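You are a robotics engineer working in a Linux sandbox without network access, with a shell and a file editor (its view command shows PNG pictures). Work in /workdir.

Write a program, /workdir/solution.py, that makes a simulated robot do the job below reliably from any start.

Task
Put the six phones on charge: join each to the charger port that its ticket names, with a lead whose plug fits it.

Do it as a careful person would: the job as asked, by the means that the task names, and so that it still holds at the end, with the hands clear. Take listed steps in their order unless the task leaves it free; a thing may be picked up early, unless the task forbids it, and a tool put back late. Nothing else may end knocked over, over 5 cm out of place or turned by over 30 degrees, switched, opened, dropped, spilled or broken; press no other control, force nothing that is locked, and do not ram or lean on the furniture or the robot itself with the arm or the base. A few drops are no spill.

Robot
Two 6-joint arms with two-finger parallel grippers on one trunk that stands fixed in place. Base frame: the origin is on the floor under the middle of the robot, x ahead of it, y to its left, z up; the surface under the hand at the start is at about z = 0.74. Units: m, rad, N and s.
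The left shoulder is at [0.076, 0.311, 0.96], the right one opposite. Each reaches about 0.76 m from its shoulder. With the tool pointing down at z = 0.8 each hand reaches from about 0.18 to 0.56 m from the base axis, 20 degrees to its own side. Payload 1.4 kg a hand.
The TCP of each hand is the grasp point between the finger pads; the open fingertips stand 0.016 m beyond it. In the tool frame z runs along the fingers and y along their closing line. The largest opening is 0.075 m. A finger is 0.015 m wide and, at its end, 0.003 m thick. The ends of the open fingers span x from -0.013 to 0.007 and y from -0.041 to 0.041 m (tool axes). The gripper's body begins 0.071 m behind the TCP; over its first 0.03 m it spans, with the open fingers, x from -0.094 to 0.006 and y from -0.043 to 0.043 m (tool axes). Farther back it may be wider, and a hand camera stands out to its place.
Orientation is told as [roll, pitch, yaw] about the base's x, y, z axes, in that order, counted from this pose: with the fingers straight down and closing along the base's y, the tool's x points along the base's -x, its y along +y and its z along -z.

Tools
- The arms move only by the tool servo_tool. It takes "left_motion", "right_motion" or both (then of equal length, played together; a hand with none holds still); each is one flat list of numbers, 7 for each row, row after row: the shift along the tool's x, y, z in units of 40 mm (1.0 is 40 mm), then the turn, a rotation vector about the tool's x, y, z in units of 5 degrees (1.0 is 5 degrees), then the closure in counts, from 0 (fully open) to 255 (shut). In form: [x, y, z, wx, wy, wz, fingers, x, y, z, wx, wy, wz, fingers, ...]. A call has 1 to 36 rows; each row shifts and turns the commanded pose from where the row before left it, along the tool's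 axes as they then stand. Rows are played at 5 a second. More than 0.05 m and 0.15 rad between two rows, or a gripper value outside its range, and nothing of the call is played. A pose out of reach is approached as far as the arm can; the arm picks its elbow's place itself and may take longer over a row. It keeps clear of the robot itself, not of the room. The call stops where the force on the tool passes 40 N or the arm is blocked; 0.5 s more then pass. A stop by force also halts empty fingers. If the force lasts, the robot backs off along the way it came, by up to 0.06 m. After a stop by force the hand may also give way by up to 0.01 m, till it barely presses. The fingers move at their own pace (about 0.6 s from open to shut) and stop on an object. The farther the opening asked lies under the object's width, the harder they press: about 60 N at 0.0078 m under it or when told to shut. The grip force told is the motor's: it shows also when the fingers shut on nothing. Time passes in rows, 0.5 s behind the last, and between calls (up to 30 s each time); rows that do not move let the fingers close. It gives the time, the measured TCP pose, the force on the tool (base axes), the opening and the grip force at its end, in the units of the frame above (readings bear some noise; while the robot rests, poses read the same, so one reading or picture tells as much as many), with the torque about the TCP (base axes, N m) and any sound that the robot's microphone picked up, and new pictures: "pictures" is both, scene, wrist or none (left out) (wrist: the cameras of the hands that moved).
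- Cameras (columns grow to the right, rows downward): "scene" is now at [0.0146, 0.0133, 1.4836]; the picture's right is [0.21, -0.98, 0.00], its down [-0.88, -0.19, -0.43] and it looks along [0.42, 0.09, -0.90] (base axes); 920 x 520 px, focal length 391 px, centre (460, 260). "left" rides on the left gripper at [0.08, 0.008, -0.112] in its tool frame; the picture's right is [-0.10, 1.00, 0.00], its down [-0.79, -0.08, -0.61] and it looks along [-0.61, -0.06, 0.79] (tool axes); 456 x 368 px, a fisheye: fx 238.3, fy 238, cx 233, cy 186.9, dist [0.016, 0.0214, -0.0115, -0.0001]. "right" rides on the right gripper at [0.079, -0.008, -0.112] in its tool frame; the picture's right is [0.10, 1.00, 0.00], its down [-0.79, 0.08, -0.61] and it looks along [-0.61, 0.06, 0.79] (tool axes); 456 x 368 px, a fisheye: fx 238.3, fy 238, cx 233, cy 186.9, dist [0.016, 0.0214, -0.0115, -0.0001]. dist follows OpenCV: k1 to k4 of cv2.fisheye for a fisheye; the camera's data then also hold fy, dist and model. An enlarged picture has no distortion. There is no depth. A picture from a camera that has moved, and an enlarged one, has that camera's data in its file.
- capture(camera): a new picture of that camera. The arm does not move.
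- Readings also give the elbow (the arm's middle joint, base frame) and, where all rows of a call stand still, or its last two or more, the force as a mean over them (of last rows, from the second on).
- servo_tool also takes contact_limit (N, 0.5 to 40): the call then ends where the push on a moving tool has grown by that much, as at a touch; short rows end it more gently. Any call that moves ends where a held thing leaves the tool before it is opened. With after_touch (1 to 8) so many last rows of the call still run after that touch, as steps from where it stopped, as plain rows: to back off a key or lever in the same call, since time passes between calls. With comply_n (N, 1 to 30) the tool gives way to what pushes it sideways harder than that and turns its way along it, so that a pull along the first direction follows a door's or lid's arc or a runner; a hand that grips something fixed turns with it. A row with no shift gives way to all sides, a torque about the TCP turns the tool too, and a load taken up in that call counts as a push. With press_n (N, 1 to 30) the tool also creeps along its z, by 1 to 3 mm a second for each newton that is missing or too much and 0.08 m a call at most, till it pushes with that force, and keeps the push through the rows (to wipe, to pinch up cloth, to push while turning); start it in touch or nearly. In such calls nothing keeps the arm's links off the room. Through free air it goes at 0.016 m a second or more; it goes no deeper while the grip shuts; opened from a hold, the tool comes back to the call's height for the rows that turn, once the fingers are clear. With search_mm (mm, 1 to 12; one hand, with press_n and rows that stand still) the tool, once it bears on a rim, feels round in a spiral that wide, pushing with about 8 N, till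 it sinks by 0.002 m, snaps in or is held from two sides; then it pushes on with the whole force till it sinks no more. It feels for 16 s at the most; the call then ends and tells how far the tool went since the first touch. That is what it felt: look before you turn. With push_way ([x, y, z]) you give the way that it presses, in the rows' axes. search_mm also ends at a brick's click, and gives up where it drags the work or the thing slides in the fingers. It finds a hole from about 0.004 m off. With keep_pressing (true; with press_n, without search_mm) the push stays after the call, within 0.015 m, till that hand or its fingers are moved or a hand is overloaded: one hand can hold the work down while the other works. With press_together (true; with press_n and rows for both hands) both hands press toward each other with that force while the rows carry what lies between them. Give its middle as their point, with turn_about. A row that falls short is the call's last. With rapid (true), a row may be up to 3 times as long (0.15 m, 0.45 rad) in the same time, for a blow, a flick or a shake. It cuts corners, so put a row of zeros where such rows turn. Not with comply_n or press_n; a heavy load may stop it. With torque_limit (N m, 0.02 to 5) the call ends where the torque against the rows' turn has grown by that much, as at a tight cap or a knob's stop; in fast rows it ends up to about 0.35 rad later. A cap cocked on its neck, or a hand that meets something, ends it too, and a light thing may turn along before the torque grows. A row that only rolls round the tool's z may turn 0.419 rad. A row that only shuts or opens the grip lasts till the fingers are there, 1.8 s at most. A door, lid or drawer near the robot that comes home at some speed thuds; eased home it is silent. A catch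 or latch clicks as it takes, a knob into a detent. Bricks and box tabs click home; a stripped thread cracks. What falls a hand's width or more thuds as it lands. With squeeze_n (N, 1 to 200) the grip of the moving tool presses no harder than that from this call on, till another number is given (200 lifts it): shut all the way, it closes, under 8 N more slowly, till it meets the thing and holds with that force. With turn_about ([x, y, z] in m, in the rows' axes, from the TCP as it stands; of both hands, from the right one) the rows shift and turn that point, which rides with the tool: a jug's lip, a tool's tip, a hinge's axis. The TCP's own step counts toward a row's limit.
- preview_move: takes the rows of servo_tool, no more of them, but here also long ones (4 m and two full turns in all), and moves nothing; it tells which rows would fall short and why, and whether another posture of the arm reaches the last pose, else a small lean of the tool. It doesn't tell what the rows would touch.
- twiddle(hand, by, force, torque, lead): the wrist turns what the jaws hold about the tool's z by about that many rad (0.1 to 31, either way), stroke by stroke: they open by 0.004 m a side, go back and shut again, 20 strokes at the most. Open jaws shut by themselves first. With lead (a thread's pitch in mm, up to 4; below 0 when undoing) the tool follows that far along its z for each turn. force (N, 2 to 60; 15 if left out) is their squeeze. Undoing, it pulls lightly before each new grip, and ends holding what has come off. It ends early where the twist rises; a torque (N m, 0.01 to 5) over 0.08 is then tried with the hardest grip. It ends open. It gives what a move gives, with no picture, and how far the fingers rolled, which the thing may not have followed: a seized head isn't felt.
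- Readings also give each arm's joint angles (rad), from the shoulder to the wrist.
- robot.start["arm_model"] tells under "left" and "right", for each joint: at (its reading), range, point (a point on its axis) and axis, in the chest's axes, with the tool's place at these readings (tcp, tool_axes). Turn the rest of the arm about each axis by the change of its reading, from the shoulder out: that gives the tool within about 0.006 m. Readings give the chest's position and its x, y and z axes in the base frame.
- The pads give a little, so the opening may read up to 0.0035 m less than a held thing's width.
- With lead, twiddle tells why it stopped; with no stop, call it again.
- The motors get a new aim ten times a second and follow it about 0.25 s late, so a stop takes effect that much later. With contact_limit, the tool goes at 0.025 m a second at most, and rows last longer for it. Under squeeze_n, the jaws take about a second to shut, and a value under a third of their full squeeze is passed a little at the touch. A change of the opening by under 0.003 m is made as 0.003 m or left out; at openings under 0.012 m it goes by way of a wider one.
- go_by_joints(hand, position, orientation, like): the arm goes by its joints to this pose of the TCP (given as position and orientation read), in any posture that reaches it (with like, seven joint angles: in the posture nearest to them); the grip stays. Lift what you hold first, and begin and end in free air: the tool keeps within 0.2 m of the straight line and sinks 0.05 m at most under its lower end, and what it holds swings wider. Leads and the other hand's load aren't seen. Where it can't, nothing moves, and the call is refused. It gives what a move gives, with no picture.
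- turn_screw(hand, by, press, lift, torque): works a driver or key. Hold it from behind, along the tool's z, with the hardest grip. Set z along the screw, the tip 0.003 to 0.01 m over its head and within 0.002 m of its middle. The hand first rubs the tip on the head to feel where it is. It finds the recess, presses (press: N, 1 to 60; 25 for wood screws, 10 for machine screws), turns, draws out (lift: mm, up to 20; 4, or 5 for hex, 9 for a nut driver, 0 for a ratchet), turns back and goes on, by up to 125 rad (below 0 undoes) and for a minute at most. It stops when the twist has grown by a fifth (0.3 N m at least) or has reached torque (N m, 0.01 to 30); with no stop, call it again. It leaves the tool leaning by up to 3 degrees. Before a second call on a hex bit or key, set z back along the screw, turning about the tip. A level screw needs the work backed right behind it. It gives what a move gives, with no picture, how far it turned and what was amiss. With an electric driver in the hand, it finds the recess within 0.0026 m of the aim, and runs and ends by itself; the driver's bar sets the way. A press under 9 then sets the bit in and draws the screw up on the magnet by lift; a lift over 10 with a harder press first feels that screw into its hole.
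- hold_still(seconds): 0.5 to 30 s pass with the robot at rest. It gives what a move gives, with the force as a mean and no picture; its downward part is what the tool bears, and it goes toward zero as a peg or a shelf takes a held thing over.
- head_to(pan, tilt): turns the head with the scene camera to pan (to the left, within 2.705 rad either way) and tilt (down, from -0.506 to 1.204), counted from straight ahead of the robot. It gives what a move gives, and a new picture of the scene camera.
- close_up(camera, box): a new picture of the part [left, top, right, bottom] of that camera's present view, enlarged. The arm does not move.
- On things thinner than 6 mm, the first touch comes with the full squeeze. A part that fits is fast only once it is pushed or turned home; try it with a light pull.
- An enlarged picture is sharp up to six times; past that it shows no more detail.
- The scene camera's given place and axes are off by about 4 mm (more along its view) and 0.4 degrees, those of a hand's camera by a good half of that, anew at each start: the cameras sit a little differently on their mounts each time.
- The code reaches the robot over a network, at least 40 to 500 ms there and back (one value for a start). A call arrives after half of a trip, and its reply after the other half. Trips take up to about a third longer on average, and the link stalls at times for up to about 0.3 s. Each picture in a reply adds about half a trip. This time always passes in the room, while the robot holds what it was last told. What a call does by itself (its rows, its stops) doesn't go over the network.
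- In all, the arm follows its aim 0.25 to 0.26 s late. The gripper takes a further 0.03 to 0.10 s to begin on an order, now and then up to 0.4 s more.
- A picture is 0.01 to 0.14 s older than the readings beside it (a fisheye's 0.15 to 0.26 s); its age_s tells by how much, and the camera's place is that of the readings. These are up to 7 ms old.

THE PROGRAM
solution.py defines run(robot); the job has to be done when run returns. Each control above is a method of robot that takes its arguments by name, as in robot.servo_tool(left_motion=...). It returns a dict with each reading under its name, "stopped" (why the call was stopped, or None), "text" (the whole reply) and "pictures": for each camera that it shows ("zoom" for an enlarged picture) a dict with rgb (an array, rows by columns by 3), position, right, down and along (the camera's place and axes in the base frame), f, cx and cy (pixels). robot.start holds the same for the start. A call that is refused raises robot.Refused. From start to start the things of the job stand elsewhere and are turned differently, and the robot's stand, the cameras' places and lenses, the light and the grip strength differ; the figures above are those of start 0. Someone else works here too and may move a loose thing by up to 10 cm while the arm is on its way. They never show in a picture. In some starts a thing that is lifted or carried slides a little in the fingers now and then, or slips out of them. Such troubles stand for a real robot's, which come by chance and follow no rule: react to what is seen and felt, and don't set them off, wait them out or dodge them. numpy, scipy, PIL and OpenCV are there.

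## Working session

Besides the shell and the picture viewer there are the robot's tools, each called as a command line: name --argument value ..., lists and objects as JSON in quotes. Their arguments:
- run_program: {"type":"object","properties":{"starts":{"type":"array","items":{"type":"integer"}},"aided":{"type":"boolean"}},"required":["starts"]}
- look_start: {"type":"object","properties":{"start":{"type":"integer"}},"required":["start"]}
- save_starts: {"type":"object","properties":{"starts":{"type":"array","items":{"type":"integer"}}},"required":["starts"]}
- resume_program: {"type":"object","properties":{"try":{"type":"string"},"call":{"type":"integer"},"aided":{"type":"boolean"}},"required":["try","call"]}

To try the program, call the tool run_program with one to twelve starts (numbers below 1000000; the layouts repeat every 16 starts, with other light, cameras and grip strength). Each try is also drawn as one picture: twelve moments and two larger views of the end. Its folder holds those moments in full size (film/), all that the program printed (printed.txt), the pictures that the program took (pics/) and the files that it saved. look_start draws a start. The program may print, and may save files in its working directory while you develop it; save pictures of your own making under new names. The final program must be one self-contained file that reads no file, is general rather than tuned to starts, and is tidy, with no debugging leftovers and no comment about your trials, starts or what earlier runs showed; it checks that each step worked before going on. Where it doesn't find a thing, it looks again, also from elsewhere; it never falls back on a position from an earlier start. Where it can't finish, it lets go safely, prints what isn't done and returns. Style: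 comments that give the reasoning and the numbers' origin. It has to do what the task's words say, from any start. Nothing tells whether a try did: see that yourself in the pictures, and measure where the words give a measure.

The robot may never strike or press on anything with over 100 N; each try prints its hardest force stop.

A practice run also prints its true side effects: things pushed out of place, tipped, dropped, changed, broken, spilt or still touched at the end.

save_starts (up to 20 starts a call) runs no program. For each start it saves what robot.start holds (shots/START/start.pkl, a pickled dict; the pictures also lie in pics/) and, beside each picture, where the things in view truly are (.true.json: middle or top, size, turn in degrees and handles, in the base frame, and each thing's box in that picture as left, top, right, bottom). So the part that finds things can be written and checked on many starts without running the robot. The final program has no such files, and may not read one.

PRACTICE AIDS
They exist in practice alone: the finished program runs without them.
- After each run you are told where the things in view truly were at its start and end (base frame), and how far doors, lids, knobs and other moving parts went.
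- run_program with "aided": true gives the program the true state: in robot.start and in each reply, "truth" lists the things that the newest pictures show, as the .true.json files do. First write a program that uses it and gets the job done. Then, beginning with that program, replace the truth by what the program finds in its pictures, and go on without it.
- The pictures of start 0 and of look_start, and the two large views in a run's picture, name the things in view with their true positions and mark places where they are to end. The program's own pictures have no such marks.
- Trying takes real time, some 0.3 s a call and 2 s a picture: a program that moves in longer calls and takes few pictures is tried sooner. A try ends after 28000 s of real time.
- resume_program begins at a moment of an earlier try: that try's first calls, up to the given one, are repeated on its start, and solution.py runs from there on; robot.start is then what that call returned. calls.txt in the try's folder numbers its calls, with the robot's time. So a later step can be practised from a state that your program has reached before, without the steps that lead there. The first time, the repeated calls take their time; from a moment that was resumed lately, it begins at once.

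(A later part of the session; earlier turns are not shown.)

```bash
cd /workdir && sed -n 471,950p solution.py
```

```text
        # The edges between the rear face and the top and sides, as in panel_edges, and those faces' normals.
        faces = [(Z, height, Y, width), (Y, width, Z, height), (-Y, width, Z, height)]
        self.creases = np.array([[*(X * (0.75 - length) + up * depth / 2 + along * part * (span / 2 - 0.3 * height)),
                                  *-X, *along, 1, *up]
                                 for up, depth, along, span in faces for part in np.linspace(-1, 1, 16)])
        self.sleeve = np.vstack([self.ring(-length, 6, 6, 3), self.ring(-length - 14, 4, 4, 2)])

    @staticmethod
    def ring(x, width, height, radius):
        """A cross-section with rounded corners."""
        angles = (np.arange(24) + 0.5) * np.pi / 12
        way = np.c_[np.cos(angles), np.sin(angles)]
        return np.c_[np.full(24, x), np.sign(way) * (width / 2 - radius, height / 2 - radius) + way * radius]


SHAPES = {  # measured from pictures
    "wide": Shape(28.0, 16.0, 9.0, 9.0, 12.0, 4.8),
    "small": Shape(24.0, 12.1, 7.7, 6.0, 8.0, 2.6),
    "pin": Shape(24.0, 8.4, 8.5, 14.0, 3.0, 3.0),
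}

# The leads' colours as multiples of the mat's, which takes out the light and the camera's cast.
COLOURS = {
    "black": (0.48, 0.46, 0.45), "white": (1.80, 1.78, 1.72), "teal": (0.50, 1.14, 1.10),
    "pink": (1.72, 1.02, 1.22), "brown": (0.97, 0.71, 0.53), "yellow": (1.70, 1.42, 0.45),
}
OPPONENTS = np.array([1, -0.5 + 0.866j, -0.5 - 0.866j])  # rgb to a plane with grey at 0 and hue as angle


def ramp(value, low, high):
    return np.clip((value - low) / (high - low), 0, 1)


def relative(rgb, mat):
    """Pixels as multiples of the mat's colour. A camera that shows the mat brighter than 175 clips the light leads
    till they pale into it. A clipped channel is then taken from the colour that, in some shade, fits the pixel best."""
    ratio, clipped = rgb / mat, (rgb > 245) & (np.max(mat, -1, keepdims=True) > 175)
    some, palette = clipped.any(-1), np.array([(1, 1, 1), *COLOURS.values()])[:, None]
    seen, sound = ratio[some], ~clipped[some]
    shade = ((seen / palette * sound).sum(2) + 0.01) / (sound.sum(1) + 0.01)  # 1 where no channel tells
    guesses = palette * np.clip(shade, 0.6, 1.15)[..., None]
    mended = np.where(sound, seen, np.maximum(guesses, seen))
    ratio[some] = mended[np.linalg.norm(mended - guesses, axis=2).argmin(0), np.arange(len(seen))]
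    return ratio


def own_tint(colour):
    return np.dot(COLOURS[colour], OPPONENTS) / (np.mean(COLOURS[colour]) + 0.1)


def likeness(rgb, colour):
    """How much pixels, given as multiples of the mat's colour, look like a lead (0 to 1)."""
    light = rgb.mean(-1)
    tint = rgb @ OPPONENTS / (light + 0.1)
    if colour == "black":
        return ramp(light, 0.72, 0.58) * ramp(np.abs(tint), 0.35, 0.22)
    if colour == "white":
        return ramp(light, 1.15, 1.35) * ramp(np.abs(tint), 0.3, 0.2)
    tint = tint / own_tint(colour)
    return ramp(np.abs(tint), 0.3, 0.6) * ramp(np.abs(np.angle(tint)), 17 * DEG, 10 * DEG)


def contrast(rgb, colour):
    """A sum of the channels that is high on a lead; being linear, it keeps blurred edges in place."""
    if colour in ("black", "white"):
        return rgb.mean(-1) * (1 if colour == "white" else -1)
    own = np.array(COLOURS[colour]) @ OPPONENTS
    return (rgb @ OPPONENTS / own).real


def silhouette(view, pose, points):
    """Samples half a millimetre apart on the outline of a convex solid: the points, in the
    solid's frame, and their outward normals in the picture."""
    seen = carry(pose, points)
    pixels = view.pixels(seen)
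    hull = cv2.convexHull(pixels.astype(np.float32), returnPoints=False).ravel()
    hull = np.r_[hull, hull[0]]
    sides = np.diff(pixels[hull], axis=0)
    way = np.r_[0, np.cumsum(np.linalg.norm(sides, axis=1))]
    at = np.arange(0, way[-1], 0.5 * view.f / seen[0, 2])
    normals = sides[np.searchsorted(way, at, "right") - 1][:, ::-1] * (1, -1)
    samples = np.column_stack([np.interp(at, way, points[hull, k]) for k in range(3)])
    return samples, normals / np.linalg.norm(normals, axis=1, keepdims=True)


def fit_plug(view, mat, colour, kind, guess, doubt, reaches, hidden=(), shaded=False):
    """Fit a plug's body to its outline; poses are in the station frame. Returns the pose, its
    covariance and the share of the outline that agrees. Where the hand shades the plug's top, the
    crease between that and the light rear face is fitted too; it tells pitch from distance."""
    rgb, mask, shape = relative(view.rgb, mat), view.cover(hidden), SHAPES[kind]

    def outline(pose):
        points, normals = silhouette(view, pose, shape.body)
        pixels = view.pixels(carry(pose, points))
        sleeve = cv2.convexHull(view.pixels(carry(pose, shape.sleeve)).astype(np.float32))
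        keep = view.inside(pixels, 3) & (sample(mask, pixels[None])[0] == 0)
        keep &= [cv2.pointPolygonTest(sleeve, pixel, False) < 0 for pixel in pixels]
        crease = shape.creases[shaded & (shape.creases[:, 10:] @ guess[2, :3] > 0.6)]
        return (np.vstack([points[keep], crease[:, :3]]),
                np.vstack([normals[keep], edge_normals(view, pose, crease)[1]]),
                np.r_[np.ones(keep.sum(), bool), np.zeros(len(crease), bool)])

    def find(pixels, normals, outside, reach):
        line = profiles(rgb, pixels, normals, reach + 4)
        slope = -ndimage.gaussian_filter1d(contrast(line, colour), 1.0, order=1)
        inner, outer = np.roll(line, 3, 1), np.roll(line, -3, 1)
        light, grey = inner.mean(-1), np.abs(inner @ OPPONENTS) < 0.3 * inner.mean(-1)
        if colour == "white":  # shade dims it to the mat's grey, and gloss lifts black nearly as far
            fits = grey & (light > 0.6)
        elif colour == "black":
            rim = np.minimum(light, np.roll(light, -2, 1))  # a glossy top may be lighter than the shade beside it
            fits = grey & (light < 0.9) & (rim < 0.88 * outer.mean(-1))
        else:
            fits = (likeness(inner, colour) > 0.4) & (contrast(outer, colour) < 0.6 * contrast(inner, colour))
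        rise = ndimage.gaussian_filter1d(np.log(line.mean(-1) + 0.2), 1.0, order=1)
        rise *= (likeness(inner, colour) > 0.4) | grey & (colour in ("black", "white"))
        return np.where(outside, steepest(slope, fits & (slope > 0.015), reach), steepest(rise, rise > 0.012, reach))

    change, left, points, agree = fit_pose(view, inverse(view.pose) @ guess, doubt, outline, find, reaches, 0.5)
    return guess @ motion(change), left, agree.mean() if len(agree) else 0.0


def strange_area(view, mat, colour, face, hidden):
    """How many square mm of a plug's face, given by its corners, show a patch of another lead's colour."""
    rgb = cv2.GaussianBlur(relative(view.rgb, mat), (0, 0), 2)
    shown, light = view.cover([face]) > view.cover(hidden), rgb.mean(2)
    tint = rgb @ OPPONENTS / (light + 0.1)
    if not shown.any():
        return 0.0
    if colour in ("black", "white"):
        strange = (np.abs(tint) > 0.25) | (light > 1 if colour == "black" else light < 0.3)
    else:
        tint = tint / own_tint(colour)
        strange = ((tint.real < 0.5 * np.median(tint.real[shown])) | (tint.real > 1.35)
                   | (np.abs(tint.imag) > 0.2 + 0.3 * tint.real))
    scale = view.f / np.linalg.norm(face.mean(0) - view.pose[:3, 3])
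    disc = cv2.getStructuringElement(cv2.MORPH_ELLIPSE, (int(1.5 * scale) | 1,) * 2)  # takes out glints and fringes
    return cv2.morphologyEx((strange & shown).astype(np.uint8), cv2.MORPH_OPEN, disc).sum() / scale ** 2


def template(kind, yaw):
    """What a plug that lies on the mat looks like in a plan of 1 mm cells, about its body's middle:
    the lead's colour on the body and the sleeve, and none in a band around the body."""
    shape = SHAPES[kind]
    x, y, _ = np.moveaxis(carry(turned(Z, -yaw), lattice(np.arange(-36, 37), np.arange(-36, 37), 0)), -1, 0)
    beyond = np.maximum(np.abs(x) - shape.length / 2 - 1, np.abs(y) - shape.width / 2)
    body = beyond < -0.5
    sleeve = (x < -shape.length / 2 - 3) & (x > -shape.length / 2 - 19) & (np.abs(y) < 1.6)
    band = (beyond > 2) & (beyond < 5) & ((x > 0) | (np.abs(y) > 4.5))
    return (0.8 * body / body.sum() + 0.2 * sleeve / sleeve.sum() - 1.2 * band / band.sum()).astype(np.float32)


def plug_candidates(mask, kind):
    """Places in a plan where the body of such a plug may lie: (score, row, column, yaw), best first."""
    thick = cv2.distanceTransform((cv2.blur(mask, (3, 3)) > 0.5).astype(np.uint8), cv2.DIST_L2, 5) > 2.9
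    padded, found = np.pad(mask, 50), {}
    yaws = np.arange(-180, 180, 7.5) * DEG
    templates = [template(kind, yaw) for yaw in yaws]
    for rows, columns in ndimage.find_objects(ndimage.label(ndimage.binary_dilation(thick, iterations=3))[0]):
        window = padded[rows.start + 10:rows.stop + 90, columns.start + 10:columns.stop + 90]
        score = np.array([cv2.matchTemplate(window, pattern, cv2.TM_CCORR) for pattern in templates])
        top = score.max(0)
        for row, column in zip(*np.nonzero((top == ndimage.maximum_filter(top, 13)) & (top > 0.35))):
            cell = rows.start + row - 4, columns.start + column - 4
            if min(cell) >= 0 and np.less(cell, mask.shape).all():
                found[top[row, column]] = (*cell, yaws[score[:, row, column].argmax()])  # once, where windows overlap
    return [(score, *found[score]) for score in sorted(found, reverse=True)]


# ---------------------------------------------------------------- the arms

JOINTS = [0, 1, 3, 4, 5, 6]  # the third entry of the readings is no joint
FINGERS_DOWN = np.diag([-1.0, 1, -1])
# How far friction and sag leave each joint behind its command, going up and going down (rad).
LAG_UP = np.array([0.0065, 0.019, 0.011, 0.017, 0.012, 0.009])
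LAG_DOWN = np.array([0.005, 0.027, 0.014, 0.014, 0.012, 0.008])
STIFFNESS = 1000 * np.array([80, 80, 80, 10, 10, 10.0])  # of the joints' servos, measured (N mm/rad)
FULL_OPENING = 75.0
FINGERTIP = np.array([5.8, 0, 16.0])  # the fingers end at their rear edge (tool frame)
# A finger is a wedge with a flat back at x = 6.5: its front edge and its thickness at four levels of z.
FINGER = np.array([(1, 3.6, 16), (-22, 8.5, -3), (-30, 13, -14), (-85, 45, -70)])
# What sets the true hand off the read one: the joints' zeros and scales, their play, the arm's foot
# and the camera's mount. The spreads add up to the millimetres and degrees that the task states.
ZERO, SCALE, PLAY, FOOT, MOUNT = (slice(k, k + 6) for k in range(0, 30, 6))
ERROR_SPREAD = np.r_[np.array([0.6, 0.9, 0.9, 2.2, 2.0, 3.0]) * DEG, [0.015] * 6, [0.002] * 3, [0.003] * 3,
                     [7.0] * 3, [1.0 * DEG] * 3, [2.3] * 3, [0.25 * DEG] * 3]
MIDDLE_POSTURE = np.array([0, 0.9, 1.6, 0.5, 1.57, 0])


def hand_pose(point, yaw, tilt):
    """A tool pose with the fingers tilted forward from straight down, then turned about the vertical."""
    return rigid(point) @ turned(Z, yaw) @ turned(Y, -tilt) @ rigid(turn=FINGERS_DOWN)


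def clearance(tool, opening, points):
    """How far points stay outside the two fingers and the gap between them."""
    x, y, z = carry(inverse(tool), points).T
    front, thick = (np.interp(-z, -FINGER[:, 2], FINGER[:, k]) for k in (0, 1))
    return np.max([front - x, x - 6.5, np.abs(y) - opening / 2 - thick, z - 16], axis=0).min(initial=np.inf)


class Chain:
    """An arm's kinematics in the base frame, as its readings have them."""

    def __init__(self, start, side):
        model = start["arm_model"][side]
        chest = rigid(1000 * np.array(start["chest position"]),
                      Rotation.from_matrix(np.transpose(start["chest axes"])).as_matrix())
        axes = np.array(model["axis"])[JOINTS] @ chest[:3, :3].T
        self.axes = axes / np.linalg.norm(axes, axis=1, keepdims=True)
        self.points = carry(chest, 1000 * np.array(model["point"])[JOINTS])
        self.rest = np.array(model["at"])[JOINTS]
        self.limits = np.array(model["range"])[JOINTS]
        self.tool = chest @ rigid(1000 * np.array(model["tcp"]),
                                  Rotation.from_matrix(np.transpose(model["tool_axes"])).as_matrix())

    def forward(self, joints):
        """The tool's pose and its Jacobian."""
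        pose, axes, points = np.eye(4), [], []
        turns = Rotation.from_rotvec(self.axes * (joints - self.rest)[:, None]).as_matrix()
        for axis, point, turn in zip(self.axes, self.points, turns):
            axes.append(pose[:3, :3] @ axis)
            points.append(carry(pose, point))
            pose = pose @ rigid(point - turn @ point, turn)
        pose = pose @ self.tool
        return pose, np.vstack([np.cross(axes, pose[:3, 3] - np.array(points)).T, np.transpose(axes)])

    def solve(self, goal, joints):
        """The joints nearest to the given ones that put the tool at the goal, or None."""
        for _ in range(25):
            pose, jacobian = self.forward(joints)
            error = np.r_[goal[:3, 3] - pose[:3, 3], as_six(goal @ inverse(pose))[3:]]
            step = np.linalg.lstsq(jacobian, error, rcond=None)[0]
            if np.abs(step).max() < 1e-6:
                return joints
            joints = np.clip(joints + step * min(1, 0.4 / np.abs(step).max()), *self.limits.T)
        return None


class Arm:
    """One arm, moved in the station frame. A Kalman filter learns from every picture of the station
    how the true hand differs from the read one; moves lead the goal by the joints' known lag."""

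    def __init__(self, robot, side):
        self.robot, self.side = robot, side
        self.sign = 1 if side == "left" else -1
        self.chain = Chain(robot.start, side)
        self.foot = np.eye(4)  # the base frame in the station frame
        self.forget()
        self.joints = self.chain.rest
        self.heard = Counter()
        self.read(robot.start)
        self.command = self.reading
        self.closure = 0.0
        self.lens = robot.start["pictures"][side]
        self.mount = inverse(self.reading) @ camera_pose(self.lens)

    def forget(self):
        self.errors, self.doubt = np.zeros(30), np.diag(ERROR_SPREAD ** 2)

    def read(self, reply):
        turn = Rotation.from_euler("xyz", reply[self.side + "_orientation"]).as_matrix() @ FINGERS_DOWN
        self.opening, self.squeeze = 1000 * reply[self.side + "_grip_width"], reply[self.side + "_grasp_force"]
        self.heard.update(sound for sound in ("snap", "pop") if sound in str(reply.get("heard")))
        self.follow(rigid(1000 * np.array(reply[self.side + "_position"]), turn),
                    np.array(reply[self.side + "_joint angles"])[JOINTS])

    def follow(self, reading, roughly):
        self.reading = reading
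        joints = self.chain.solve(reading, roughly)  # the pose is told more finely than the angles
        joints = roughly if joints is None else joints
        # What a picture showed of a joint's play fades as that joint moves on.
        fade = np.ones(30)
        fade[PLAY] = np.exp(-np.abs(joints - self.joints) / 0.015)
        self.errors = self.errors * fade
        self.doubt = self.doubt * np.outer(fade, fade) + np.diag((1 - fade ** 2) * ERROR_SPREAD ** 2)
        self.joints = joints

    def base(self, errors):
        shoulder = self.chain.points[0]
        return self.foot @ rigid(shoulder) @ motion(errors[FOOT]) @ rigid(-shoulder)

    def true_pose(self, errors):
        joints = self.joints + errors[ZERO] + errors[PLAY] + errors[SCALE] * (self.joints - MIDDLE_POSTURE)
        return self.base(errors) @ self.chain.forward(joints)[0]

    @property
    def pose(self):
        return self.true_pose(self.errors)

    def joints_for(self, goal, near=None):
        """The readings at which the true tool is at a goal, or None if it is out of reach."""
        errors = self.errors
        joints = self.chain.solve(inverse(self.base(errors)) @ goal, MIDDLE_POSTURE if near is None else near)
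        if joints is None:
            return None
        return (joints - errors[ZERO] - errors[PLAY] + errors[SCALE] * MIDDLE_POSTURE) / (1 + errors[SCALE])

    def reaches(self, goal, bend=0.5):
        """Whether the goal leaves every joint room to correct and to push, and the elbow bent by so much."""
        joints = self.joints_for(goal)
        return joints is not None and joints[2] > bend and np.abs(joints - self.chain.limits.T).min() > 0.12

    def play(self, commands, hold=1):
        """Run through commanded poses (base frame). Returns whether no stop ended it."""
        rows = []
        for command in commands:
            six = as_six(inverse(self.command) @ command)
            count = int(max(np.linalg.norm(six[:3]) / 48, np.linalg.norm(six[3:]) / 0.145)) + 1  # a row's limits
            for k in range(count, 0, -1):
                following = between(self.command, command, 1 / k)
                six = as_six(inverse(self.command) @ following)
                rows.append([*(six[:3] / 40), *(six[3:] / (5 * DEG)), self.closure])
                self.command = following
        rows += [[0] * 6 + [self.closure]] * hold
        for k in range(0, len(rows), 36):
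            motion_rows = np.ravel(rows[k:k + 36]).astype(float).tolist()
            reply = self.robot.servo_tool(**{self.side + "_motion": motion_rows})
            self.read(reply)
            if reply["stopped"]:
                self.command = self.reading  # a stop drops what was commanded
                return False
        return True

    def lead(self, joints, travel):
        """The joint commands that leave the arm at `joints` after this travel."""
        way = np.clip(travel / 0.003, -1, 1)
        return joints + (LAG_UP - LAG_DOWN) / 2 + way * (LAG_UP + LAG_DOWN) / 2

    def move(self, *goals, speed=30.0, hold=3):
        """Take the true tool through the goals along straight lines, at about so many mm a row.
        It slows down towards the end, as the links ring after a sudden stop."""
        commands, pose, joints = [], self.pose, self.joints
        for goal in goals:
            six = as_six(inverse(pose) @ goal)
            count = int(max(np.linalg.norm(six[:3]) / speed, np.linalg.norm(six[3:]) / 0.11)) + 1
            parts = np.arange(1, count + 1) / count
            if goal is goals[-1]:
                parts = np.r_[parts[:-1], 1 - np.array([0.5, 0.2, 0.05, 0]) / count]
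            for part, share in zip(parts, np.diff(parts, prepend=0)):
                following = self.joints_for(between(pose, goal, part), joints)
                if following is None:
                    raise Setback("out of reach")
                commands.append(self.chain.forward(self.lead(following, (following - joints) / share))[0])
                joints = following
            pose = goal
        if not self.play(commands, hold):
            raise Setback("the arm was stopped")
        # A free arm settles within 11 mm. It is so soft that a snag shows here long before it shows in the force.
        if hold and np.linalg.norm(self.pose[:3, 3] - pose[:3, 3]) > 15:
            raise Setback("the arm was held back")

    def press(self, goals, point, forces, towards=None, hold=0):
        """Lean on something at a point of the tool with one force after the other, at one goal or at one
        for each. Each joint is commanded past the goal by what its soft servo needs for its share of the
        force, and by its lag on the way from the present pose to the goal, or on to another pose."""
        commands = []
        for goal, force in zip(np.broadcast_to(goals, (len(forces), 4, 4)), forces):
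            joints, aim = (self.joints_for(pose, self.joints) for pose in (goal, goal if towards is None else towards))
            if joints is None or aim is None:
                raise Setback("out of reach")
            pose, jacobian = self.chain.forward(joints)
            load = force @ self.foot[:3, :3]
            torques = np.r_[load, np.cross(pose[:3, :3] @ point, load)] @ jacobian
            commands.append(self.chain.forward(self.lead(joints, aim - self.joints) + torques / STIFFNESS)[0])
        return self.play(commands, hold)

    def grip(self, opening):
        self.closure = float(np.clip(255 * (1 - opening / FULL_OPENING), 0, 255))
        self.play([], hold=2)

    def jump(self, pose):
        """Go to a pose in free air (base frame). Unlike rows, this sets the command outright."""
        angles = Rotation.from_matrix(pose[:3, :3] @ FINGERS_DOWN).as_euler("xyz")
        joints = self.chain.solve(pose, MIDDLE_POSTURE)
        joints = self.joints if joints is None else joints
        try:
            reply = self.robot.go_by_joints(hand=self.side, position=(pose[:3, 3] / 1000).tolist(),
                                            orientation=angles.tolist(), like=np.insert(joints, 2, 0).tolist())
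        except self.robot.Refused:
            self.play([pose], hold=2)
            return
        self.read(reply)
        self.command = self.reading if reply["stopped"] else pose

    def park(self):
        """High and to the side, where the head camera sees past the arm."""
        self.jump(hand_pose((250, 500 * self.sign, 1000), 0, 0))

    def camera(self, errors):
        return self.true_pose(errors) @ self.mount @ motion(errors[MOUNT])

    def look(self, point, width):
        """An enlarged picture from the hand's camera that is about so many mm wide at a point."""
        seen = carry(inverse(self.camera(self.errors)), point)
        lens, size = self.lens, np.array(self.lens["rgb"].shape[1::-1])
        angle = np.arctan2(np.linalg.norm(seen[:2]), seen[2])
        radius = lens["f"] * angle * (1 + np.dot(lens["dist"], angle ** np.arange(2, 10, 2)))
        middle = (lens["cx"], lens["cy"]) + radius * seen[:2] / np.linalg.norm(seen[:2])
        half = np.clip(lens["f"] * np.arctan(width / 2 / np.linalg.norm(seen)), size[0] / 12, size[1] / 2)
        middle = np.clip(middle, half, size - half)
        reply = self.robot.close_up(camera=self.side, box=[int(v) for v in np.r_[middle - half, middle + half]])
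        view = View(reply["pictures"]["zoom"])
        self.follow(view.told @ inverse(self.mount), self.joints)
        view.pose = self.camera(self.errors)
        return view

    def fingers(self, spare=0.5):
        """Convex solids that hold the two fingers, with so many mm to spare (station frame)."""
        pose, solids = self.pose, []
        for sign in (1, -1):
            levels = [corners((front, 6.5), sign * (self.opening / 2 + np.array([0.5 - spare, thick + spare])), [z])
                      for front, thick, z in FINGER + np.outer((1, 0, 0, 0), Z * spare)]
            solids += [carry(pose, np.vstack(levels[k:k + 2])) for k in range(3)]
        return solids

    def locate(self, view, station, hidden=(), least=25, least_share=0.55):
        """Correct the arm's model by the station's edges in a picture just taken, if enough of them fit."""
        before = self.camera(self.errors)
        slopes = np.transpose([as_six(self.camera(self.errors + step) @ inverse(before)) / 1e-5
                               for step in 1e-5 * np.eye(30)])
        doubt = slopes @ self.doubt @ slopes.T
        spare = 0.5 if self.doubt[MOUNT, MOUNT][0, 0] < 1 else 4  # wider till the camera's mount is known
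        left, count, share = station.locate(view, doubt, self.fingers(spare) + list(hidden))
        good = count >= least and share > least_share
        if good:
            gain = self.doubt @ slopes.T @ np.linalg.inv(doubt)
            for _ in range(3):  # the first corrections are too large to be linear
                self.errors = self.errors + gain @ as_six(view.pose @ inverse(self.camera(self.errors)))
            self.doubt = self.doubt - gain @ (doubt - left) @ gain.T
        view.pose = self.camera(self.errors)
        return good

    def find_fingertips(self, view):
        """Correct the camera's mount by where the dark fingertips end before a light ground."""
        misses, slopes = [], []
        for sign in (1, -1):
            tip = FINGERTIP + Y * sign * (self.opening / 2 + 2.15)
            down = np.cross(Y, tip - self.mount[:3, 3])
            down /= np.linalg.norm(down)
            grid = lattice(np.arange(-14, 9, 0.1), np.arange(-11, 11, 0.1), 0)
            points = tip + grid[..., :1] * down + grid[..., 1:2] * Y
            grey = flatten([view], carry(self.pose, points)).mean(2)
            dark = cv2.morphologyEx((grey < np.percentile(grey, [3, 70]).mean()).astype(np.uint8),
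                                    cv2.MORPH_OPEN, np.ones((12, 12)))
            labels, _ = ndimage.label(dark)
            if not labels[0].any():
                return False
            rows, columns = np.nonzero(labels == np.bincount(labels[0])[1:].argmax() + 1)
            end = columns[rows > rows.max() - 10]
            if rows.max() > len(grey) - 10 or not 20 < np.ptp(end) < 60:  # the end is 3 mm thick
                return False
            found = points[rows.max(), int(end.mean())]
            for way in (down, Y):
                across = np.cross(np.cross(tip - self.mount[:3, 3], way), tip - self.mount[:3, 3])
                across /= np.linalg.norm(across)
                misses.append(across @ (tip - found))
                lever, across = carry(inverse(self.mount), tip), across @ self.mount[:3, :3]
                slopes.append(np.r_[np.zeros(MOUNT.start), across, np.cross(lever, across)])
        slopes = np.array(slopes)
        gain = self.doubt @ slopes.T @ np.linalg.inv(slopes @ self.doubt @ slopes.T + 0.15 ** 2 * np.eye(4))
        self.errors, self.doubt = self.errors + gain @ misses, self.doubt - gain @ slopes @ self.doubt
        return True


# ---------------------------------------------------------------- what lies on the mat

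GRIP_AT = 0.65   # where the fingertips take a plug's body, as a share of its length from the front
TILT = 30 * DEG  # forward, so that the hand reaches the ports and its fingers clear the charger's top


def grasp_pose(footing):
    """The tool pose with the fingertips on either side of a place, in line with its heading."""
    return footing @ hand_pose((0, 0, 0), 0, TILT) @ rigid(-FINGERTIP)


class Plug:
    def __init__(self, colour, kind, pose, quality=0.0):
        self.colour, self.kind, self.shape, self.pose = colour, kind, SHAPES[kind], pose
        self.quality = quality  # of the sighting: 1.5 for a plug in plain view, under 1 for a mere stretch of cord
```

```bash
cd /workdir && sed -n 951,1400p solution.py
```

```text
        self.hold = np.eye(4)   # how the grasp is to differ from the usual one

    @property
    def middle(self):
        return carry(self.pose, self.shape.middle)

    def __str__(self):
        return f"{self.colour} {self.kind} plug"

    def about_face(self):
        """The same body taken for a plug that points the other way."""
        return Plug(self.colour, self.kind, self.pose @ rigid(-self.shape.length * X) @ turned(Z, np.pi), self.quality)

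    @property
    def pitch(self):
        """How far its nose points down."""
        return -np.arcsin(self.pose[2, 0])

    @property
    def roll(self):
        """How far it is rolled about its length. A pin plug is round to the touch, so that its roll doesn't count."""
        return np.arctan2(self.pose[2, 1], self.pose[2, 2]) * (self.kind != "pin")

    def footing(self):
        """The place where the fingertips are to close on it, with its heading: on the mat, unless
        the plug is higher up than the error of a sighting can account for."""
        spot = carry(self.pose, -GRIP_AT * self.shape.length * X) - Z * self.shape.height / 2
        return rigid(spot * (1, 1, spot[2] > 3)) @ turned(Z, heading(self.pose))

    def grasp(self, ahead=0):
        """The tool pose that takes it, or one that lies so much farther ahead. It follows a marked pitch."""
        dip = np.clip(self.pitch - np.clip(self.pitch, -6 * DEG, 6 * DEG), -8 * DEG, 25 * DEG)
        return grasp_pose(self.footing() @ rigid(ahead * X) @ self.hold @ turned(Y, dip))


class Table:
    """The mat as the head camera sees it now: a plan of 1 mm cells with a mask for each lead."""

    PLAN = lattice(np.arange(-404.0, -4), np.arange(-560.0, 560), 5)

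    def __init__(self, views, station):
        self.views, self.station = views, station
        self.eye = views[0].pose[:3, 3]
        image = flatten(views, self.PLAN)
        usual = np.median(image[200:, 200:-200][image[200:, 200:-200].any(2)], axis=0)
        # The table's wooden edge has the colour of a lead: keep to the hull of the mat's largest patch.
        ratio = image / usual
        plain = (np.abs(ratio @ OPPONENTS) < 0.13 * ratio.mean(2)) & (np.abs(ratio.mean(2) - 1) < 0.35)
        plain = cv2.morphologyEx(plain.astype(np.uint8), cv2.MORPH_OPEN, np.ones((5, 5)))
        labels, _ = ndimage.label(cv2.morphologyEx(plain, cv2.MORPH_CLOSE, np.ones((9, 9))))
        patch = (labels == np.bincount(labels.ravel())[1:].argmax() + 1).astype(np.uint8)
        ground = cv2.fillConvexPoly(patch, cv2.convexHull(cv2.findNonZero(patch)), 1) * image.any(2)
        # The light is uneven, so the mat's colour is taken locally, as the median over 6 cm.
        coarse = np.where((ground * plain)[..., None], image, usual)[2::4, 2::4].astype(np.uint8)
        self.mat = cv2.resize(cv2.blur(cv2.medianBlur(coarse, 15).astype(np.float32), (5, 5)), ground.shape[::-1])
        # Along the station's foot runs a band of shade, which is not to be taken for the black lead.
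        band = (image / self.mat)[-40:].mean(2)
        self.mat[-40:] *= np.clip(ndimage.median_filter(band, (1, 81)), 0.55, 1)[..., None]
        ratio = relative(image, self.mat)
        self.masks = {colour: (likeness(ratio, colour) * ground).astype(np.float32) for colour in COLOURS}
        for port in station.phones:  # the cradles are as dark as a lead
            self.masks["black"][(self.PLAN[..., 0] > -13) & (np.abs(self.PLAN[..., 1] - port.place[1]) < 55)] = 0
        self.covered = np.max(list(self.masks.values()), axis=0)
        for port in station.filled():
            self.masks[port.colour] *= 1 - self.hidden_by(carry(rigid(port.place), SHAPES[port.kind].hull))
        self.cords = {colour: self.points(colour) for colour in COLOURS}

    def at_height(self, points, heights):
        """Points moved along the head camera's lines of sight."""
        return self.eye + (points - self.eye) * ((heights - self.eye[2]) / (points[..., 2] - self.eye[2]))[..., None]

    def cells(self, points):
        """Column and row at which the plan shows points."""
        return (self.at_height(points, self.PLAN[0, 0, 2]) - self.PLAN[0, 0])[..., 1::-1]

    def hidden_by(self, solid):
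        mask = np.zeros(self.PLAN.shape[:2], np.uint8)
        return cv2.fillConvexPoly(mask, cv2.convexHull(self.cells(solid).round().astype(np.int32)), 1)

    def tidied(self, colour):
        """A lead's mask without specks."""
        mask = self.masks[colour] > 0.5
        if colour == "black":  # the shadows at the foot of the station and of the other leads are as dark
            others = np.max([self.masks[other] for other in COLOURS if other != colour], axis=0) > 0.5
            mask &= ~ndimage.binary_dilation(others, np.ones((9, 9))) & (self.PLAN[..., 0] < -24)
        labels, _ = ndimage.label(ndimage.binary_opening(mask, np.ones((2, 2))))
        return (labels > 0) & (np.bincount(labels.ravel())[labels] > 30)

    def points(self, colour):
        """Points 2 mm apart all over a lead. From a port its cord hangs out some 15 cm before it meets the mat."""
        points = self.PLAN[::2, ::2][self.tidied(colour)[::2, ::2]]
        ports = [port.place for port in self.station.filled() if port.colour == colour]
        if not ports:
            return points
        distance = np.linalg.norm((points[:, None] - ports)[..., :2], axis=2).min(1)
        return self.at_height(points, np.interp(distance, (45, 160), (PORT_HEIGHT, 5)))

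    def fit(self, colour, kind, guess, doubt, reaches):
        middle = carry(guess, SHAPES[kind].middle)
        view = max(self.views, key=lambda v: np.minimum(v.project(middle), v.size - v.project(middle)).min())
        mat = sample(self.mat, self.cells(middle)[None, None])[0, 0]
        pose, _, share = fit_plug(view, mat, colour, kind, guess, doubt, reaches)
        return Plug(colour, kind, pose, share)

    def sightings(self, colour, kind):
        """Where such a plug may lie, the best first. A lead runs on behind its plug, but not before it."""
        shape, found = SHAPES[kind], []
        for score, row, column, yaw in plug_candidates(self.masks[colour], kind)[:10]:
            lying = rigid(self.at_height(self.PLAN[row, column], shape.height / 2)) @ turned(Z, yaw)
            fits = [self.fit(colour, kind, lying @ rigid(X * shift - shape.middle),
                             spread((3, 1.5, 0.3), (3, 2, 6)), (3, 2, 1, 1)) for shift in (-4, 0, 4)]
            plug = max(fits, key=lambda plug: plug.quality)
            behind, before = self.trail(plug), self.trail(plug.about_face())
            plug.quality += 0.5 * score - 0.3 * ramp(behind, 5, 0) - 0.4 * ramp(before, 4, 10)
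            found.append(plug)
        return sorted(found, key=lambda plug: -plug.quality)

    def trail(self, plug):
        """At how many of twelve places behind a plug its cord shows."""
        cells = [self.cells(place[:3, 3] + 2 * Z) for place in self.cord_behind(plug, 15)[3:]]
        return sum(sample(self.masks[plug.colour], cell[None, None])[0, 0] for cell in cells)

    def bareness(self, plug):
        """From 0 to 1, how bare the mat is at a supposed plug. Leads cover 70 % or more of a real one's top."""
        top = lattice(-np.arange(2, plug.shape.length - 1), np.linspace(-0.35, 0.35, 5) * plug.shape.width, 0)
        return ramp(sample(self.covered, self.cells(carry(plug.pose, top))).mean(), 0.7, 0.3)

    def at_port(self, port, colour):
        """The plug that sits or hangs in a port."""
        doubt = spread((2.5, 0.3, 0.2), (1, 1, 4))
        fits = [self.fit(colour, port.kind, rigid(port.place - X * out), doubt, (3, 2, 1, 1)) for out in (0, 4, 8)]
        return max(fits, key=lambda plug: plug.quality)

    def gapes(self, port):
        """Whether a port is plainly empty. The limits lie midway between what empty and filled ports score."""
        return find_opening(self.views, port.place[1], port.kind, 1.5)[0] > (0.86 if port.kind == "wide" else 0.42)

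    def cord_behind(self, plug, count=50):
        """Places 4 mm apart along the cord behind a plug, each heading for the plug. The cord is
        followed through stretches where other leads cover it, or where it runs in the shade of the station's foot."""
        support = np.maximum(self.masks[plug.colour], 0.4 * np.maximum(self.covered, self.PLAN[..., 0] > -14))
        place, places = plug.footing() @ rigid(X * (GRIP_AT - 1) * plug.shape.length), []
        ahead = np.outer(-np.arange(2, 15), X) + 2 * Z
        for _ in range(count):
            ways = [place @ turned(Z, angle) for angle in np.array([0, -6, 6, -12, 12, -20, 20, -28, 28]) * DEG]
            lines = np.array([carry(way, ahead) for way in ways])
            scores = (sample(support, self.cells(lines)) * (lines[..., 0] < -2)).mean(1)
            if scores.max() < 0.3 or place[0, 3] < -390:
                break
            place = ways[np.argmax(scores - 0.01 * np.arange(len(ways)))] @ rigid(-4 * X)
            places.append(place)
        return places

    def sweep(self, plug, goal):
        """Points 2 mm apart along a plug's cord, and how far each is swept aside or lifted when the plug is taken
        to a goal. The lead's bend, some 280 mm behind it, stays put, and its first 150 mm come off the mat."""
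        places = self.cord_behind(plug, 60) or [plug.footing()]
        line = np.vstack([carry(place, [(2, 0, 2), (0, 0, 2)]) for place in places])
        aside = np.repeat([abs(place[:3, 1] @ (goal - plug.middle)) for place in places], 2)
        behind = 2 * np.arange(len(line))
        return line, np.minimum(aside * (1 - behind / 280) + 30 * ramp(behind, 150, 50), 100)

    def shows(self, colour, points):
        """At which of some points a lead lies on top."""
        return sample(self.masks[colour], self.cells(points)[None])[0] > 0.7

    def clutter(self, plug, cord):
        """Points of all leads, as if lying on the mat, but for those of a plug and the cord behind it."""
        own = self.cords[plug.colour]
        seen = carry(inverse(plug.pose), self.at_height(own, np.full(len(own), 5))) - plug.shape.middle
        beyond = np.max(np.abs(seen[:, :2]) - (plug.shape.length / 2 + 8, plug.shape.width / 2 + 5), axis=1)
        apart = beyond > 0
        for place in cord:
            apart &= np.linalg.norm((own - place[:3, 3])[:, :2], axis=1) > 6.5
        others = [points for colour, points in self.cords.items() if colour != plug.colour]
        flanks = [own[apart & (beyond < 8) & (side * seen[:, 1] > 4)] for side in (1, -1)]
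        if min(map(len, flanks)) > 3:  # its own cord crosses the plug, on which it doesn't show
            others.append(np.linspace(*(flank.mean(0) for flank in flanks), 25))
        return np.vstack([own[apart]] + others) * (1, 1, 0) + 3 * Z

    def clear_places(self, colour, origin, goal):
        """Places on the mat for a plug, those first that are free of other leads and half way to its goal, where
        its cord is slack. Each heads the way that the cord trails: drawn across the plug's tail it keeps the bend."""
        taken = np.max([mask for other, mask in self.masks.items() if other != colour], axis=0) > 0.5
        room = cv2.distanceTransform((~taken).astype(np.uint8), cv2.DIST_L2, 5)
        spots = lattice(np.arange(-184, -99, 12), np.arange(-360, 361, 12), 0).reshape(-1, 3)
        way = np.linalg.norm(spots - (-120, (origin[1] + goal[1]) / 2, 0), axis=1)
        worth = np.minimum(sample(room, self.cells(spots)[None])[0], 30) - way ** 2 / 1000
        return [rigid(spot) @ turned(Z, np.clip((spot[1] - origin[1]) / 4, -35, 35) * DEG)
                for spot in spots[np.argsort(-worth)]]


# ---------------------------------------------------------------- handling a plug

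CLEAR = 110.0    # height of the TCP on its way across the table
CARRY = 70.0     # and with a plug, so as to lift little of the lead
SPARE = 14.0     # the fingers come down open by this much more than what they are to take
CORD = 4.0       # a cord's thickness
NIP = 2.0        # an opening that holds a cord without crushing it
LOOK = 13.0      # at this height the fingertips are just over the plugs on the mat
PLOUGH = 5.0     # at this height the fingertips pass over a cord on the mat, where lower down they would drag it
RUB = 3.5        # N, the push under which the tip is rubbed over a port
JAB = 7.0        # N more after each stroke, so that a tip which has caught goes in before it is rubbed out again
HOME = 21.0      # N, the push that seats every kind of plug; from about 26 N the arm counts as blocked
ROLLED = 18 * DEG  # a plug that is rolled by more is not turned flat by the pads, but jammed corner to corner
# The pads fix a plug sideways. The mat gives its height and pitch at the grasp, but it may slide later.
AT_GRASP = spread((4, 0.3, 1.2), (3, 3, 1.5))
AFTER_CARRYING = spread((3, 0.3, 2.5), (3, 5, 1.5))


def swung(pose, point, turn):
    """A pose turned about a point."""
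    return rigid(point) @ turn @ rigid(-point) @ pose


def raised(pose, height):
    return rigid(Z * (height - pose[2, 3])) @ pose


class Hand(Arm):
    """An arm at work: picks a plug off the mat, keeps track of how it sits, and plugs it in."""

    def __init__(self, robot, side):
        super().__init__(robot, side)
        self.station = None
        self.eye = None      # where the head camera is
        self.mat = None      # the mat's colour in this hand's camera
        self.plug = None     # what the fingers hold, its pose in the camera's frame
        self.grasped = None  # that pose as it was at the grasp
        self.origin = None   # and where on the mat it was
        self.leaning = 1     # the side to which a plug was last leant over

    def calibrate(self, head):
        """Look at the station from all round, so that the filter learns the arm's errors. The first look takes
        in a phone, as the charger's row of ports fits just as well when it is shifted by one."""
        def sees_station(place, yaw, aim, width=240):
            self.move(hand_pose(mirror * place, self.sign * yaw * DEG, TILT))
            return self.locate(self.look(mirror * (10, aim, 35), width), self.station, least_share=0.8)

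        def sees_fingertips(place):
            if not sees_station(place, 0, 0):
                return False
            view = self.look(carry(self.pose, (0, 0, 10)), 110)
            self.locate(view, self.station)
            return self.find_fingertips(view)

        self.station, self.foot, self.eye = head.station, head.correction, head.overview.pose[:3, 3]
        mirror = np.array([1, self.sign, 1])
        for y in (125, 200, 90, 260):
            self.forget()
            self.move(hand_pose(mirror * (-150, 200, 130), 0, TILT), hold=0)
            if (sees_station((-120, y, 80), 0, y, 300)
                    and any(sees_fingertips(place) for place in ((-50, 0, 56), (-44, 17, 54), (-52, 34, 60)))
                    and sees_station((-60, 250, 60), 0, 250)
                    and sees_station((-140, 200, 60), -35, 60)
                    and sees_station((-130, 60, 60), 35, 170)):
                break
        else:
            raise Setback(f"the {self.side} hand's camera does not find the station")
        # The mat is what is grey under the hand; leads cover a good part of it.
        view = self.look(mirror * (10, 170, 35), 240)
        level = self.pose @ rigid(turn=FINGERS_DOWN) @ turned(Y, TILT)
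        under = carry(level, lattice(np.arange(80), np.arange(-60, 60), 0))
        colours = flatten([view], under * (1, 1, 0)).reshape(-1, 3)
        colours = colours[colours.any(1)]
        tint = np.abs(colours @ OPPONENTS) / colours.mean(1)
        self.mat = np.median(colours[tint <= max(0.2, np.percentile(tint, 20))], axis=0)

    def overlook(self):
        """Pictures of this hand's side of the mat. The fingers, which would pass for black plugs, are blanked."""
        self.move(hand_pose((-170, 170 * self.sign, 230), 0, 0))
        self.locate(self.look((10, 170 * self.sign, 35), 500), self.station)
        views = [self.look((x, y * self.sign, 0), 300) for x, y in product((-80, -220), (-60, 130, 320))]
        for view in views:
            view.rgb[view.cover(self.fingers(1)) > 0] = 0
        self.park()
        return views

    def can_grasp(self, tool):
        """Low over the table the robot's own body is in the way; the limits are those that preview_move tells."""
        camera, fingers = carry(inverse(self.foot) @ tool, [self.mount[:3, 3], FINGERTIP])[:, 0]
        return camera > 205 and fingers > 255 and all(self.reaches(raised(tool, height)) for height in (15, CARRY))

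    def can_serve(self, port):
        return self.reaches(grasp_pose(rigid(port.place + (-18, 0, -4))))

    def hover(self, goal, opening, height):
        """Come from the side to a height above a pose, and take the bearings there."""
        self.park()
        self.closure = 255 * (1 - opening / FULL_OPENING)
        self.move(raised(goal, CLEAR), raised(goal, height))
        ahead = carry(goal, FINGERTIP) * (1, 1, 0) + (50, 0, 30)
        self.locate(self.look(ahead, 260), self.station)

    def find(self, plug, error, maybe_propped=False):
        """Correct a plug's pose, which may be off by some mm, with the hand's camera. The head camera
        takes it to lie flat, but other cords may prop up all of it, or its tail, along that line of sight."""
        view = self.look(plug.middle, 70)
        sight = (self.eye - plug.middle) @ plug.pose[:3, :3] / (self.eye - plug.middle)[2]
        ways = block_diag([sight], [np.cross(sight, X) / plug.shape.length, X * DEG])

        def fit(*propped):  # mm of the whole, mm more of the tail, degrees of roll
            doubt = spread((error, error, 1.2), (3, 3, 5)) + any(propped) * ways.T @ np.diag([2, 3, 10]) ** 2 @ ways
            pose, _, share = fit_plug(view, self.mat, plug.colour, plug.kind, plug.pose @ motion(propped @ ways), doubt,
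                                      (2 * error, 1.3 * error, 0.7 * error, 1, 0.6), self.fingers())
            return share - 0.12 * any(propped), pose

        fits = [fit(0, 0, 0)]
        if maybe_propped and fits[0][0] < 0.7:
            fits += [fit(whole, tail, roll) for whole, tail, roll in product((0, 4, 9), (-4, 0, 6, 12), (0, -20, 20))
                     if whole + tail >= 0]
            if max(share for share, _ in fits) < 0.55 and plug.kind != "pin":  # it may have rolled on its side
                fits += [fit(whole, tail, roll) for whole, tail, roll in product((3, 8), (0, 6), (-50, 50, 90))]
        share, pose = max(fits, key=lambda pair: pair[0])
        if share < 0.35:
            raise Setback(f"the {plug} is not where it was seen")
        plug.pose = pose

    def land(self, goal):
        """Bring the fingertips down. Where they are to be on the mat, touching it gets their height right."""
        if carry(goal, FINGERTIP)[2] > 1:
            self.move(goal, speed=8)
        else:
            self.move(rigid(-2 * Z) @ goal, speed=8, hold=0)
            self.press(rigid(-2 * Z) @ goal, FINGERTIP, [-2 * Z], hold=2)

    def pick(self, plug, landing, slide, wary):
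        """Take a plug off the mat. To get past other cords the fingers may land so far ahead of their
        place and plough to it, and then slide the plug back by so much before they lift it."""
        self.hover(plug.grasp(landing), plug.shape.width + SPARE, 52)
        self.find(plug, 3, maybe_propped=True)
        self.move(rigid(LOOK * Z) @ plug.grasp(landing))
        self.find(plug, 1.5)
        self.move(rigid(LOOK * Z) @ plug.grasp(landing))
        if landing:
            self.move(rigid(PLOUGH * Z) @ plug.grasp(landing), rigid(PLOUGH * Z) @ plug.grasp(), speed=8)
            self.find(plug, 3)
        self.land(plug.grasp())
        if abs(plug.roll) > ROLLED:
            self.heel_over(plug)
        self.close_on(plug)
        self.lift(slide, wary)

    def heel_over(self, plug):
        """Follow the roll of a plug that its cord holds up on one edge, as far as the lower
        finger clears the mat while the tips reach 2 mm past the plug's axis."""
        axis = carry(plug.pose, -GRIP_AT * plug.shape.length * X)
        axis[2] = max(axis[2], plug.shape.height / 2 + 1)  # on its edge it cannot lie lower, whatever the fit says
        level = rigid(Z * (axis[2] - 2 - plug.footing()[2, 3])) @ plug.grasp()
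        goal = swung(level, axis, turned(plug.pose[:3, 0], np.clip(plug.roll, -28 * DEG, 28 * DEG)))
        if self.reaches(goal):
            self.grip(plug.shape.width + 4)
            self.move(goal, speed=5)
            self.press(goal, FINGERTIP, [-1.5 * Z], hold=2)  # coming up off the mat, it overshoots by some mm

    def reseat(self, plug, port):
        """Take a plug that may have come loose in its port, and push it home again. It is not
        pulled out first, as that would drag the phone along. Returns whether it snapped in."""
        skew = heading(plug.pose) if plug.quality > 0.6 else 0
        plug.pose = rigid(port.place + X * min(plug.pose[0, 3], 0)) @ turned(Z, skew)
        self.hover(plug.grasp(), plug.shape.width + 9, CARRY)  # the neighbours leave no more room
        self.move(rigid(12 * Z) @ plug.grasp())
        self.locate(self.look(port.place, 230), self.station)
        # What the head camera takes for a gap may be a drooping tail.
        view, doubt = self.look(plug.middle, 70), spread((1.5, 0.5, 0.5), (2, 5, 3))
        guesses = [plug.pose] + [rigid(port.place - X) @ turned(Z, skew) @ turned(Y, pitch * DEG)
                                 for pitch in (-20, -10, 10)]
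        pose, _, share = max((fit_plug(view, self.mat, plug.colour, plug.kind, guess, doubt, (2, 1.3, 0.8, 0.6),
                                       self.fingers()) for guess in guesses), key=lambda fit: fit[2])
        plug.pose = pose if share > 0.7 else plug.pose
        self.take_in_port(plug, rigid(12 * Z) @ plug.grasp())
        snapped = self.drive_home(port, (0, 3))
        self.let_go()
        return snapped

    def take_in_port(self, plug, *way):
        """Take a plug that sticks in a port. Its height is then known from the port, not from the fingertips."""
        self.move(*way, rigid(-2 * Z) @ plug.grasp(), speed=5)
        self.close_on(plug)
        self.grasped = self.plug.pose = inverse(self.camera(self.errors)) @ raised(self.held(), plug.pose[2, 3])

    def close_on(self, plug):
        shape = plug.shape
        self.grip(0 if plug.kind == "pin" else NIP)  # 8 mm under its width give the full squeeze
        # A plug that has rolled on its side is taken all the same: laid down elsewhere, it rolls back.
        if not shape.height - 3 < self.opening < shape.width + 0.5:
            raise Setback(f"the fingers closed on something else than the {plug}")
        # The pads centre the plug and turn it into line with them.
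        hand, roll = self.pose, plug.roll * (abs(plug.roll) > ROLLED)
        spot = carry(hand, carry(inverse(hand), plug.middle) * (1, 0, 1))
        if not roll:  # the fingertips are level with its underside
            on_mat = plug.footing()[2, 3] == 0
            spot[2] = carry(hand, FINGERTIP)[2] + shape.height / 2 + on_mat * abs(plug.pitch) * shape.length / 2
        yaw = np.arctan2(-hand[0, 1], hand[1, 1])
        lying = rigid(spot) @ turned(Z, yaw) @ turned(Y, plug.pitch) @ turned(X, roll) @ rigid(-shape.middle)
        self.plug = Plug(plug.colour, plug.kind, inverse(self.camera(self.errors)) @ lying)
        self.grasped, self.origin = self.plug.pose, spot

    def on_its_side(self):
        """Whether the pads, which give by about a millimetre, hold the plug by its flats, or have lost its body."""
        return self.opening < min(self.plug.shape.width - 2.6, self.plug.shape.height + 1)

    def check_for_cord(self, view, *stretches):
        """Give up if another lead shows on each of these stretches of the held plug's top (shares of its length)."""
        shape, areas = self.plug.shape, []
        half = shape.width / 2 - 0.7  # short of the bevel
        for stretch in stretches:
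            top = corners(-shape.length * np.array(stretch), (-half, half), [shape.height / 2])
            areas.append(strange_area(view, self.mat, self.plug.colour, carry(self.held(), top), self.fingers()))
        if min(areas) > 5.5 and not self.on_its_side():  # a cord makes up 7 square mm or more, shade up to 4
            raise Setback(f"a cord is caught on the {self.plug}")

    def lift(self, slide, wary):
        """Slide the plug back by so much and lift it. A cord that lies along it between the fingers, or stays
        on its nose, would be pulled out of its port; a wary hand then puts the plug back."""
        start, rear, front = self.pose, (0.72, 0.4), (0.4, 0)
        slid = rigid(PLOUGH * Z - slide * np.cross(start[:3, 1], Z)) @ start
        try:
            view = self.measure(AT_GRASP)
            self.grasped = self.plug.pose
            if wary:
                self.check_for_cord(view, rear, front)
            self.move(slid, rigid(12 * Z) @ slid, speed=12)
            if wary:
                self.check_for_cord(self.measure(AFTER_CARRYING), front)
            self.move(raised(slid, CARRY), speed=20, hold=2)
        except Setback:
            self.move(rigid(PLOUGH * Z) @ start, start, speed=10, hold=0)
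            self.let_go()
            raise

    def tow(self, footing, shift, dangle):
        """Take a cord at a place and draw it along the mat, so that its plug trails after it.
        The plug may first be left to dangle, which lets a twisted cord unwind."""
        goal = grasp_pose(footing)
        self.hover(goal, CORD + SPARE, 52)
        self.move(rigid(LOOK * Z) @ goal)
        self.land(goal)
        self.grip(NIP)
        try:
            if not 1 < self.squeeze < 11:  # one cord is held with 4 to 9 N
                raise Setback("the fingers did not close on one cord")
            pose = rigid(LOOK * Z) @ self.pose  # lower down the fingers would sweep other cords along
            self.move(raised(pose, CLEAR) if dangle else pose, rigid(shift) @ pose, speed=10)
        finally:
            self.grip(CORD + SPARE)

    def held(self):
        """The held plug's pose in the station frame."""
        return self.camera(self.errors) @ self.plug.pose
```

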